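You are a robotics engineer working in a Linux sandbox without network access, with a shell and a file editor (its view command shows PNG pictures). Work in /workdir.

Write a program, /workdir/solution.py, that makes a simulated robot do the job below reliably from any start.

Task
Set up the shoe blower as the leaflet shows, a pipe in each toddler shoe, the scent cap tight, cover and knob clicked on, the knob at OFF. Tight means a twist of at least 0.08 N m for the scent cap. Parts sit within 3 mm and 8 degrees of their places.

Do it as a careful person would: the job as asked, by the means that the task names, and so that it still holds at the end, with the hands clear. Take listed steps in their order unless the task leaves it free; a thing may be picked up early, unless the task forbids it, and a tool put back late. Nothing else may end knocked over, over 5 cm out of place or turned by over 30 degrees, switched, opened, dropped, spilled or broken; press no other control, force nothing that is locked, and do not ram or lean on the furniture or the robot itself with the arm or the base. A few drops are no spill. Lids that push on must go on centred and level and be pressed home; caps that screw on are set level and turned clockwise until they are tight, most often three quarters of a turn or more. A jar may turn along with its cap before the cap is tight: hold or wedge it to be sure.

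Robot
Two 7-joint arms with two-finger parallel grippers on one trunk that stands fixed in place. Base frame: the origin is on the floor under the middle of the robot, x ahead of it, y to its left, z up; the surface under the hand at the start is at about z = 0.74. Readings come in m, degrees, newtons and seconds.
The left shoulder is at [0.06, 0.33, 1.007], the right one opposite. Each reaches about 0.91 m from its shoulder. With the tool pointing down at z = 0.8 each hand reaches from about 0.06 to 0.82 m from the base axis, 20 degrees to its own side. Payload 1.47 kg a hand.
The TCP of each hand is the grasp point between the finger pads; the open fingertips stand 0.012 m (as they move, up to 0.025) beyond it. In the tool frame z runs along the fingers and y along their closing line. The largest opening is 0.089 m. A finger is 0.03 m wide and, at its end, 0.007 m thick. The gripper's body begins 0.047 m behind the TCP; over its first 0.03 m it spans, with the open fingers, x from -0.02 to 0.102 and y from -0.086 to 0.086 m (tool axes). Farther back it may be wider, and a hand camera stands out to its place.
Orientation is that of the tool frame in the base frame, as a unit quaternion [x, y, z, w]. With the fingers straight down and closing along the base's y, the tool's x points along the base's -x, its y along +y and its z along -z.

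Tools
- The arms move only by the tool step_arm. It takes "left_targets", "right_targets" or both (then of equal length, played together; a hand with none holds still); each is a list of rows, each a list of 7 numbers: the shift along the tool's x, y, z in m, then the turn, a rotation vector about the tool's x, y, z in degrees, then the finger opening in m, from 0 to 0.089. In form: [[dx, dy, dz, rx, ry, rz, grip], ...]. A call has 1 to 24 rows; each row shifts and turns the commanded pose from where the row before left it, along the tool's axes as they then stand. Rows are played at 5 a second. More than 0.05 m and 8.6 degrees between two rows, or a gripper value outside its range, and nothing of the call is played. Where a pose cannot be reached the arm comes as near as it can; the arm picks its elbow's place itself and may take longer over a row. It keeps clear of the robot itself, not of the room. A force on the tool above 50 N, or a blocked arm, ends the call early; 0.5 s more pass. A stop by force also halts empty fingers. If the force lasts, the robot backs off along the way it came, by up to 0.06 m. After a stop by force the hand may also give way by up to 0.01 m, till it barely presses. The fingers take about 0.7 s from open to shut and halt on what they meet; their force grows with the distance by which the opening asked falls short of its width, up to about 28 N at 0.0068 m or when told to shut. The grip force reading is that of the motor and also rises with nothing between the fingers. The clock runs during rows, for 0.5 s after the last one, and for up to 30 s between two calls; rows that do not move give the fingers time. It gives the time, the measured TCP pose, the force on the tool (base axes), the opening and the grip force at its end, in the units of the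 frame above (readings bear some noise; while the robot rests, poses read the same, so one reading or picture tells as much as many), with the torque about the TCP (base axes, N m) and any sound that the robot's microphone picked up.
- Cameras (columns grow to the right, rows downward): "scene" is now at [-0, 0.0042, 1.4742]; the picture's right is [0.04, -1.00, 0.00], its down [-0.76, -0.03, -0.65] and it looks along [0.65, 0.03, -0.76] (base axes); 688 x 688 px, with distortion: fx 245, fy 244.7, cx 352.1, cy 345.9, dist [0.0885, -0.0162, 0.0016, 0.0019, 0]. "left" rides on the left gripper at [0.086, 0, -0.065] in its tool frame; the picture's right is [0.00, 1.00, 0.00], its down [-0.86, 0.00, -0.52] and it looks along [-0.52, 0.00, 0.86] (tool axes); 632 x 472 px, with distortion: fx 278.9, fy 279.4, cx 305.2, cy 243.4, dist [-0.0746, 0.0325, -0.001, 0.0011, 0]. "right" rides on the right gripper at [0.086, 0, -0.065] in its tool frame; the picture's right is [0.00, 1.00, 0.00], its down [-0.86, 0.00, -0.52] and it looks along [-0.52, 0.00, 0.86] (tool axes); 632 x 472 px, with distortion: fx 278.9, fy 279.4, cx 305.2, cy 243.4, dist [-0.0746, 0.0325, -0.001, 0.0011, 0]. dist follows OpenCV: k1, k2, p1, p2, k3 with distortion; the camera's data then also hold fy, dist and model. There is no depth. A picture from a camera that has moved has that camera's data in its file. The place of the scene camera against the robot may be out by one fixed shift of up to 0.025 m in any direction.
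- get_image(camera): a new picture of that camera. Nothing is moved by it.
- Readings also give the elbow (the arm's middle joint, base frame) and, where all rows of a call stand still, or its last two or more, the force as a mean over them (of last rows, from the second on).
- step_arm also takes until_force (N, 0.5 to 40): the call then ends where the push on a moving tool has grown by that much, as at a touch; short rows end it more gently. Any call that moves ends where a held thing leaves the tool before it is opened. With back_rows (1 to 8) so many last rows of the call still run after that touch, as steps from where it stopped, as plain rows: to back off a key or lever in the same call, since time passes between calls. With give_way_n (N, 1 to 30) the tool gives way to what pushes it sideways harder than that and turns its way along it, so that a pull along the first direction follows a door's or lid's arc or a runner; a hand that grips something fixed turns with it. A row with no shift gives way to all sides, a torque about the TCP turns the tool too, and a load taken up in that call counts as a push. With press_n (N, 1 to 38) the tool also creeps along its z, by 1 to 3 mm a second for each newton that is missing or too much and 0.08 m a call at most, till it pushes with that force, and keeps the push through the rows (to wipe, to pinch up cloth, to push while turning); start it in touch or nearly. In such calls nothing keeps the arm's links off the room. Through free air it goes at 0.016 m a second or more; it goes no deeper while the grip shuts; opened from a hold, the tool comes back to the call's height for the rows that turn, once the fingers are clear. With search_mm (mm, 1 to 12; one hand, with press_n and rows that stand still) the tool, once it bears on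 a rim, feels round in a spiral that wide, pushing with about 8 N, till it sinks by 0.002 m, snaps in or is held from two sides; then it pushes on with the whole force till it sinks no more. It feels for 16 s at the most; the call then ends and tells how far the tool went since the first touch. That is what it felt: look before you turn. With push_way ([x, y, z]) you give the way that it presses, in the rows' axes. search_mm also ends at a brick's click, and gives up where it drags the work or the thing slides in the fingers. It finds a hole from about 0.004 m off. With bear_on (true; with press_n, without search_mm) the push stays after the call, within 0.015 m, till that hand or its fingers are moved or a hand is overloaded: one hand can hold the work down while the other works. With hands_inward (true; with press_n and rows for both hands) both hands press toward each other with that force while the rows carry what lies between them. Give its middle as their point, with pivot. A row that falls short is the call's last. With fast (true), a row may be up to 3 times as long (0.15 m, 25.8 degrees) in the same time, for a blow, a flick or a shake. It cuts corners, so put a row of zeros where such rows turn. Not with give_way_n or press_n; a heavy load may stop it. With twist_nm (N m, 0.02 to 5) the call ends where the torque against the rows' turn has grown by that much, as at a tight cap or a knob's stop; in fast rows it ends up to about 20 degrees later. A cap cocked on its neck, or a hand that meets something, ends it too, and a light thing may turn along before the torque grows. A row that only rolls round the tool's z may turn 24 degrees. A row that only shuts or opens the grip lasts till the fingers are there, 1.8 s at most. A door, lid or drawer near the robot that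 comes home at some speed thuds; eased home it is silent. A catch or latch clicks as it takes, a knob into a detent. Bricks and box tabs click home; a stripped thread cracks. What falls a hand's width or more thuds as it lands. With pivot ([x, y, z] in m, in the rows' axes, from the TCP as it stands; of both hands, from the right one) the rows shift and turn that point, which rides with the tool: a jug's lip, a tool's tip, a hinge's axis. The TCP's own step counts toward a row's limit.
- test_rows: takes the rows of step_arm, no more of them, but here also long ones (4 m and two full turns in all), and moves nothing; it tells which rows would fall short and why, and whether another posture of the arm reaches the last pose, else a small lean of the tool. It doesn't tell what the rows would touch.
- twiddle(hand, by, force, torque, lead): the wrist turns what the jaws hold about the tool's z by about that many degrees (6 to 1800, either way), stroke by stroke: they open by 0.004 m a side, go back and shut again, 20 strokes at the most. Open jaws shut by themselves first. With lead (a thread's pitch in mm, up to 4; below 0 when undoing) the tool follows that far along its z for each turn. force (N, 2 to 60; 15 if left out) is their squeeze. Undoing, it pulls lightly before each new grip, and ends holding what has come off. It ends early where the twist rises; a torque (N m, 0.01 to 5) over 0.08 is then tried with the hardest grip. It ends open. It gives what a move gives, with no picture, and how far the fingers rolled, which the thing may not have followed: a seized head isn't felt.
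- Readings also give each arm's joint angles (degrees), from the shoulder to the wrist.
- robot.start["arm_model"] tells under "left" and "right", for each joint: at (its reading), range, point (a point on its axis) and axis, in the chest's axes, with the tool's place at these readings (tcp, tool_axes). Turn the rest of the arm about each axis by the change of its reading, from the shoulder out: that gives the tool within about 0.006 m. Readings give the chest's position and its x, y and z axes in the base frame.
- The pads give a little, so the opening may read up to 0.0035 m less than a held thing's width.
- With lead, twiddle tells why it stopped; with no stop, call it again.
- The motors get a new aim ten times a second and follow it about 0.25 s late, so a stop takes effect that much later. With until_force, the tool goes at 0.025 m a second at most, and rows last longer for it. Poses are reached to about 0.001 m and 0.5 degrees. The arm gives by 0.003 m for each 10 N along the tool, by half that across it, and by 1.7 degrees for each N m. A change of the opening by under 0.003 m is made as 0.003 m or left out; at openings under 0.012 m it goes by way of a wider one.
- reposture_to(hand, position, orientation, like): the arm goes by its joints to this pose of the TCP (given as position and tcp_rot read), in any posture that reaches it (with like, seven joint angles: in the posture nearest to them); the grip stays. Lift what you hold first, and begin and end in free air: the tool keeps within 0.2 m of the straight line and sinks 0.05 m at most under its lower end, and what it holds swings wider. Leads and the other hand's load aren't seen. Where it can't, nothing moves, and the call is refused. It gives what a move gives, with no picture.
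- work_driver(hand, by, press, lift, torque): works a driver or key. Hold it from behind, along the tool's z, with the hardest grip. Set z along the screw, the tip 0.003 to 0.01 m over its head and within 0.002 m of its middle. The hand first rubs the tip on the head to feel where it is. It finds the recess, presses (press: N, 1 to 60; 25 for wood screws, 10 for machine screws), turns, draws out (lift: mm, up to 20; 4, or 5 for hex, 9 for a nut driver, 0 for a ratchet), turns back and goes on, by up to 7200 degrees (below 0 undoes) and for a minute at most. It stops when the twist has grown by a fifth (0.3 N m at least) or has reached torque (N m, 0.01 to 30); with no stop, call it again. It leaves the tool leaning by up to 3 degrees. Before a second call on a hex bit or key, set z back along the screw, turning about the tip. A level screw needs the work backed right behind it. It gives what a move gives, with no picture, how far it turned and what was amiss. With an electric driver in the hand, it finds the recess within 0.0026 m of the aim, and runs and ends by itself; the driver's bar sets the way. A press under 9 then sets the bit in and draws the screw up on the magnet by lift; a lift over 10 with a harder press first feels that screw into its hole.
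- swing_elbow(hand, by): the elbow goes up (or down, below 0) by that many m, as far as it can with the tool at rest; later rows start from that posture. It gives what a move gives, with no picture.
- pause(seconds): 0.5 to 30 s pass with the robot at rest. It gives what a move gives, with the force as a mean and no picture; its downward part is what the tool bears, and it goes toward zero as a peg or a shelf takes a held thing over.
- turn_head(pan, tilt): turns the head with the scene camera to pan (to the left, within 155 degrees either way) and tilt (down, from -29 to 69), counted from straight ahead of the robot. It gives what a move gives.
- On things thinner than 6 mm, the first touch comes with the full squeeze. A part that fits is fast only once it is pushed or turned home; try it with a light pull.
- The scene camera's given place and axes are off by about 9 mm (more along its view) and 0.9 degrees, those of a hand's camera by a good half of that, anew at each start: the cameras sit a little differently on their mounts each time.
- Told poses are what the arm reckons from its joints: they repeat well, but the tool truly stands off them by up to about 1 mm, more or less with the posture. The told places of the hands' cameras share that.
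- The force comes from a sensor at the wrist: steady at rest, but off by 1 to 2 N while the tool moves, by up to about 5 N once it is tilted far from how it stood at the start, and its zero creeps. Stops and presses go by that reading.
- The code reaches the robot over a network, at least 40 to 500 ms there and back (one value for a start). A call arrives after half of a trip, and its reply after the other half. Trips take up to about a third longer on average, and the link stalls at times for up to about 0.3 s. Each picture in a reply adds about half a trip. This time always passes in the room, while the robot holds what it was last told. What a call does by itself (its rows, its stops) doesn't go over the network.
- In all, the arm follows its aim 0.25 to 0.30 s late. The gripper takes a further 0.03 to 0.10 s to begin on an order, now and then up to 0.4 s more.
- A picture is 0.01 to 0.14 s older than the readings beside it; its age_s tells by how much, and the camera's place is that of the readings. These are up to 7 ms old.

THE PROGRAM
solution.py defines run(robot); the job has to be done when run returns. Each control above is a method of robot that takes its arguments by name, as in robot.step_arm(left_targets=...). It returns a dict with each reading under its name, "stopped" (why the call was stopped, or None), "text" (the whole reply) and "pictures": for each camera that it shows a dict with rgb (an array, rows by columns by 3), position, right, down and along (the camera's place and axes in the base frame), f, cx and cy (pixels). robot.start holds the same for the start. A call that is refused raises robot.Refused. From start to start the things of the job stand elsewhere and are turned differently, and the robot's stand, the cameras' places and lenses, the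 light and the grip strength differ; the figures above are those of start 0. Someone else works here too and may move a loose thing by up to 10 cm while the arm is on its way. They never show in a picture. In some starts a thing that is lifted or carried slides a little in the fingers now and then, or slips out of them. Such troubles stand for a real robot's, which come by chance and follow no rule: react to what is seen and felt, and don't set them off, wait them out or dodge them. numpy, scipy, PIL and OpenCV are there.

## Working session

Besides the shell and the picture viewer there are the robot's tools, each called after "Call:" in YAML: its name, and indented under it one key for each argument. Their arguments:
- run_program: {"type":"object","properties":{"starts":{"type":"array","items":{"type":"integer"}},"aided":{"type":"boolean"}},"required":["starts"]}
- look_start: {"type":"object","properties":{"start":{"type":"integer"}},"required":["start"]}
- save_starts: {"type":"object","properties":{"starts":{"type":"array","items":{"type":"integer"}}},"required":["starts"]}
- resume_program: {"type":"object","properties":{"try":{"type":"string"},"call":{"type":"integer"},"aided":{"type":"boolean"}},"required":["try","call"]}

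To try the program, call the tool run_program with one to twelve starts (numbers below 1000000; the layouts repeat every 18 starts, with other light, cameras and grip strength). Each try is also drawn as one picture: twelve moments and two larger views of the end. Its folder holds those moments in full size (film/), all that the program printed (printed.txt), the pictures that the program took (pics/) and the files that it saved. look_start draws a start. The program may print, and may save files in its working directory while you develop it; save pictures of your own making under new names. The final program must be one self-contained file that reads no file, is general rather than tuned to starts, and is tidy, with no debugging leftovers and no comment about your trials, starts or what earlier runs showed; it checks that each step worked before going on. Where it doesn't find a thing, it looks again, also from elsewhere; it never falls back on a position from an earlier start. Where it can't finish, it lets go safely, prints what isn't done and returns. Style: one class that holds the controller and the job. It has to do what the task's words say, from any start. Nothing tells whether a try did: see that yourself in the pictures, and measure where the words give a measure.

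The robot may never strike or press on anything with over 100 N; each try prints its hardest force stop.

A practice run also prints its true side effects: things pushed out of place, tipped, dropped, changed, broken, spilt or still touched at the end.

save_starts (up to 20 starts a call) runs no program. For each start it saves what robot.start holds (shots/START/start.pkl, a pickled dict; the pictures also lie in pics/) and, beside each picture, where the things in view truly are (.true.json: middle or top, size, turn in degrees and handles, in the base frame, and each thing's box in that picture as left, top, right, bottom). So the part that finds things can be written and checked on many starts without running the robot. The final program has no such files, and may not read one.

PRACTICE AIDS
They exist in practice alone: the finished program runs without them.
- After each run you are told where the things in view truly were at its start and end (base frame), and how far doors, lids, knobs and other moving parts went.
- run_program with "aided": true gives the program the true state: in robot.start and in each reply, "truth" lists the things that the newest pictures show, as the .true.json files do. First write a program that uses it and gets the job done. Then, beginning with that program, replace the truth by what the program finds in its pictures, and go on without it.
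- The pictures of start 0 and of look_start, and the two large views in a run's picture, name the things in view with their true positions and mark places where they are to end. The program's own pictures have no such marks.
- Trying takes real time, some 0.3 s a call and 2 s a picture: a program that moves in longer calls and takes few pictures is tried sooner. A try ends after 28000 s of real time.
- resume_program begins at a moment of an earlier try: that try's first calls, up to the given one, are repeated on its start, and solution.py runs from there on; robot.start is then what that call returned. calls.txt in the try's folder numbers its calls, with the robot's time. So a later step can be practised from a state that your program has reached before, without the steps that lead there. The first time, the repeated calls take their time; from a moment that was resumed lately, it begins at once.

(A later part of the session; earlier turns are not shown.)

View /workdir/v/a.png

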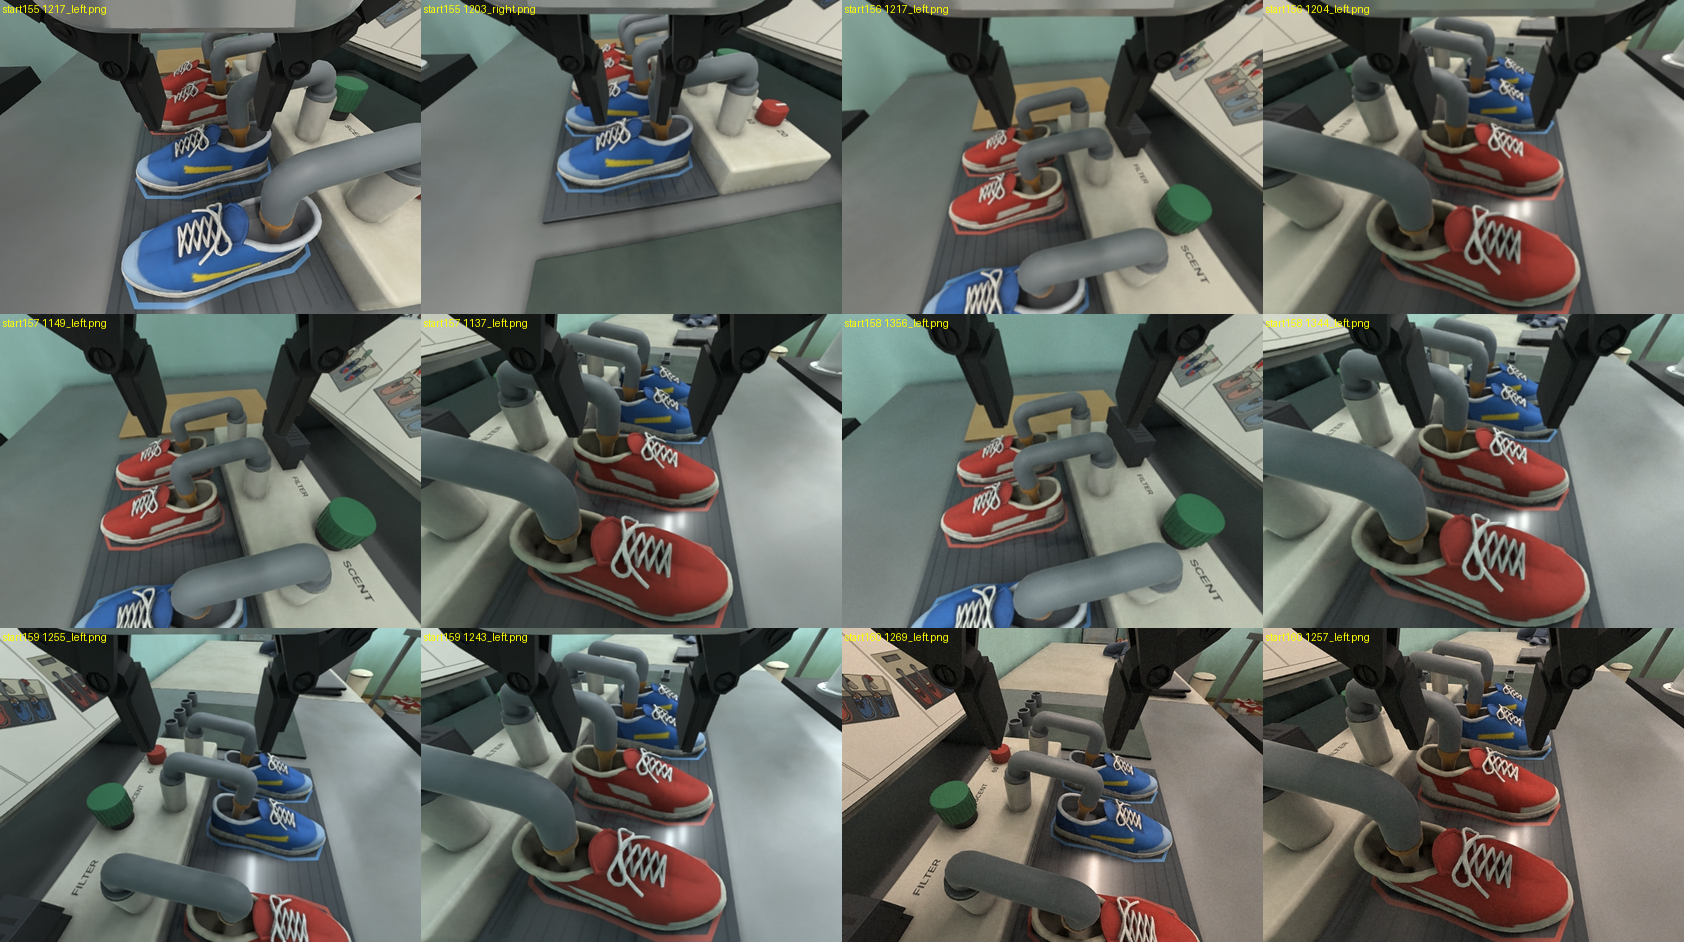

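View /workdir/runs/038_start160/film.png

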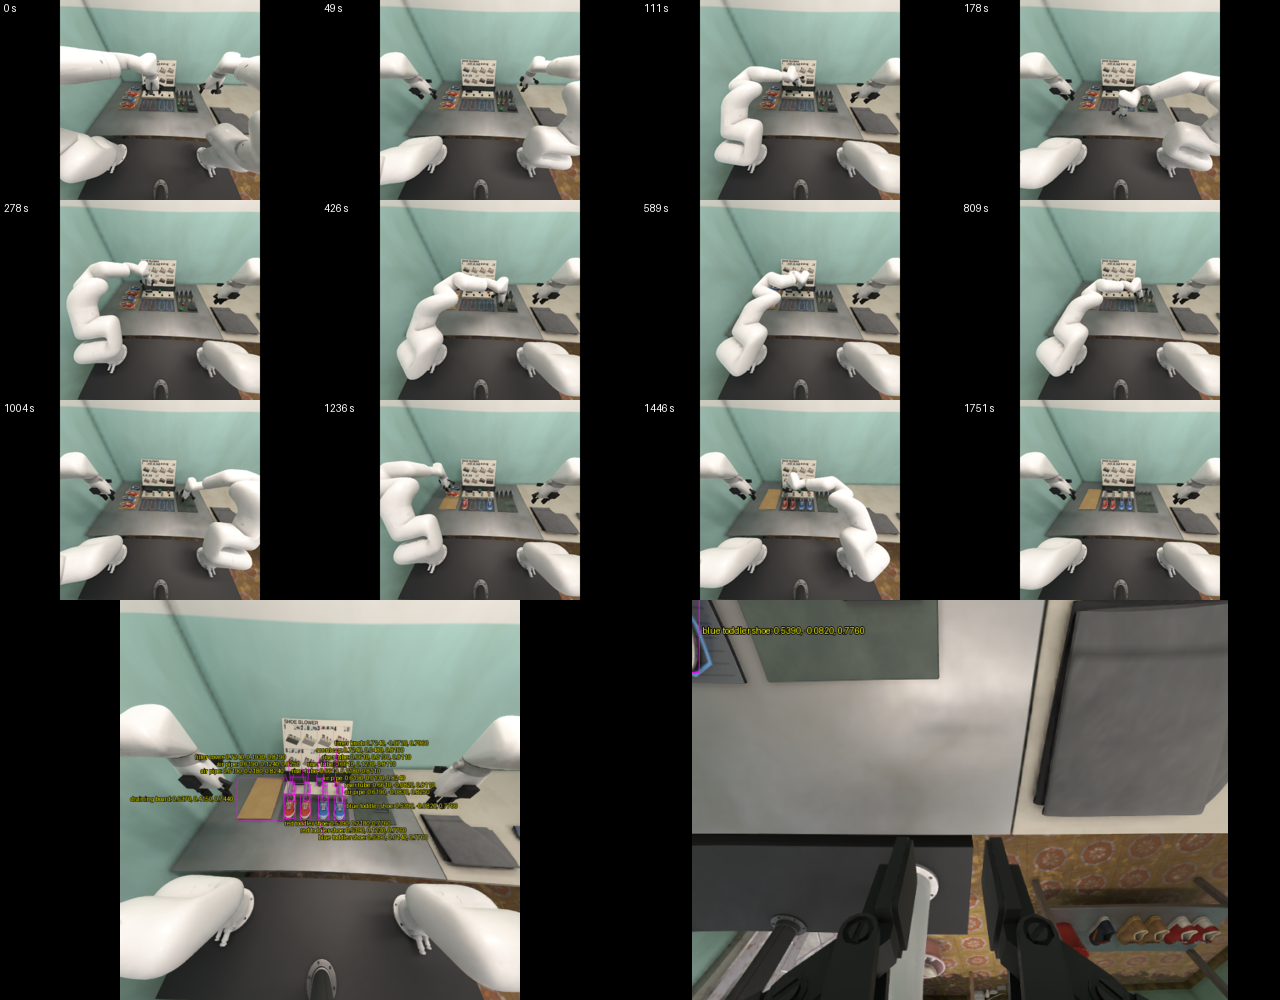

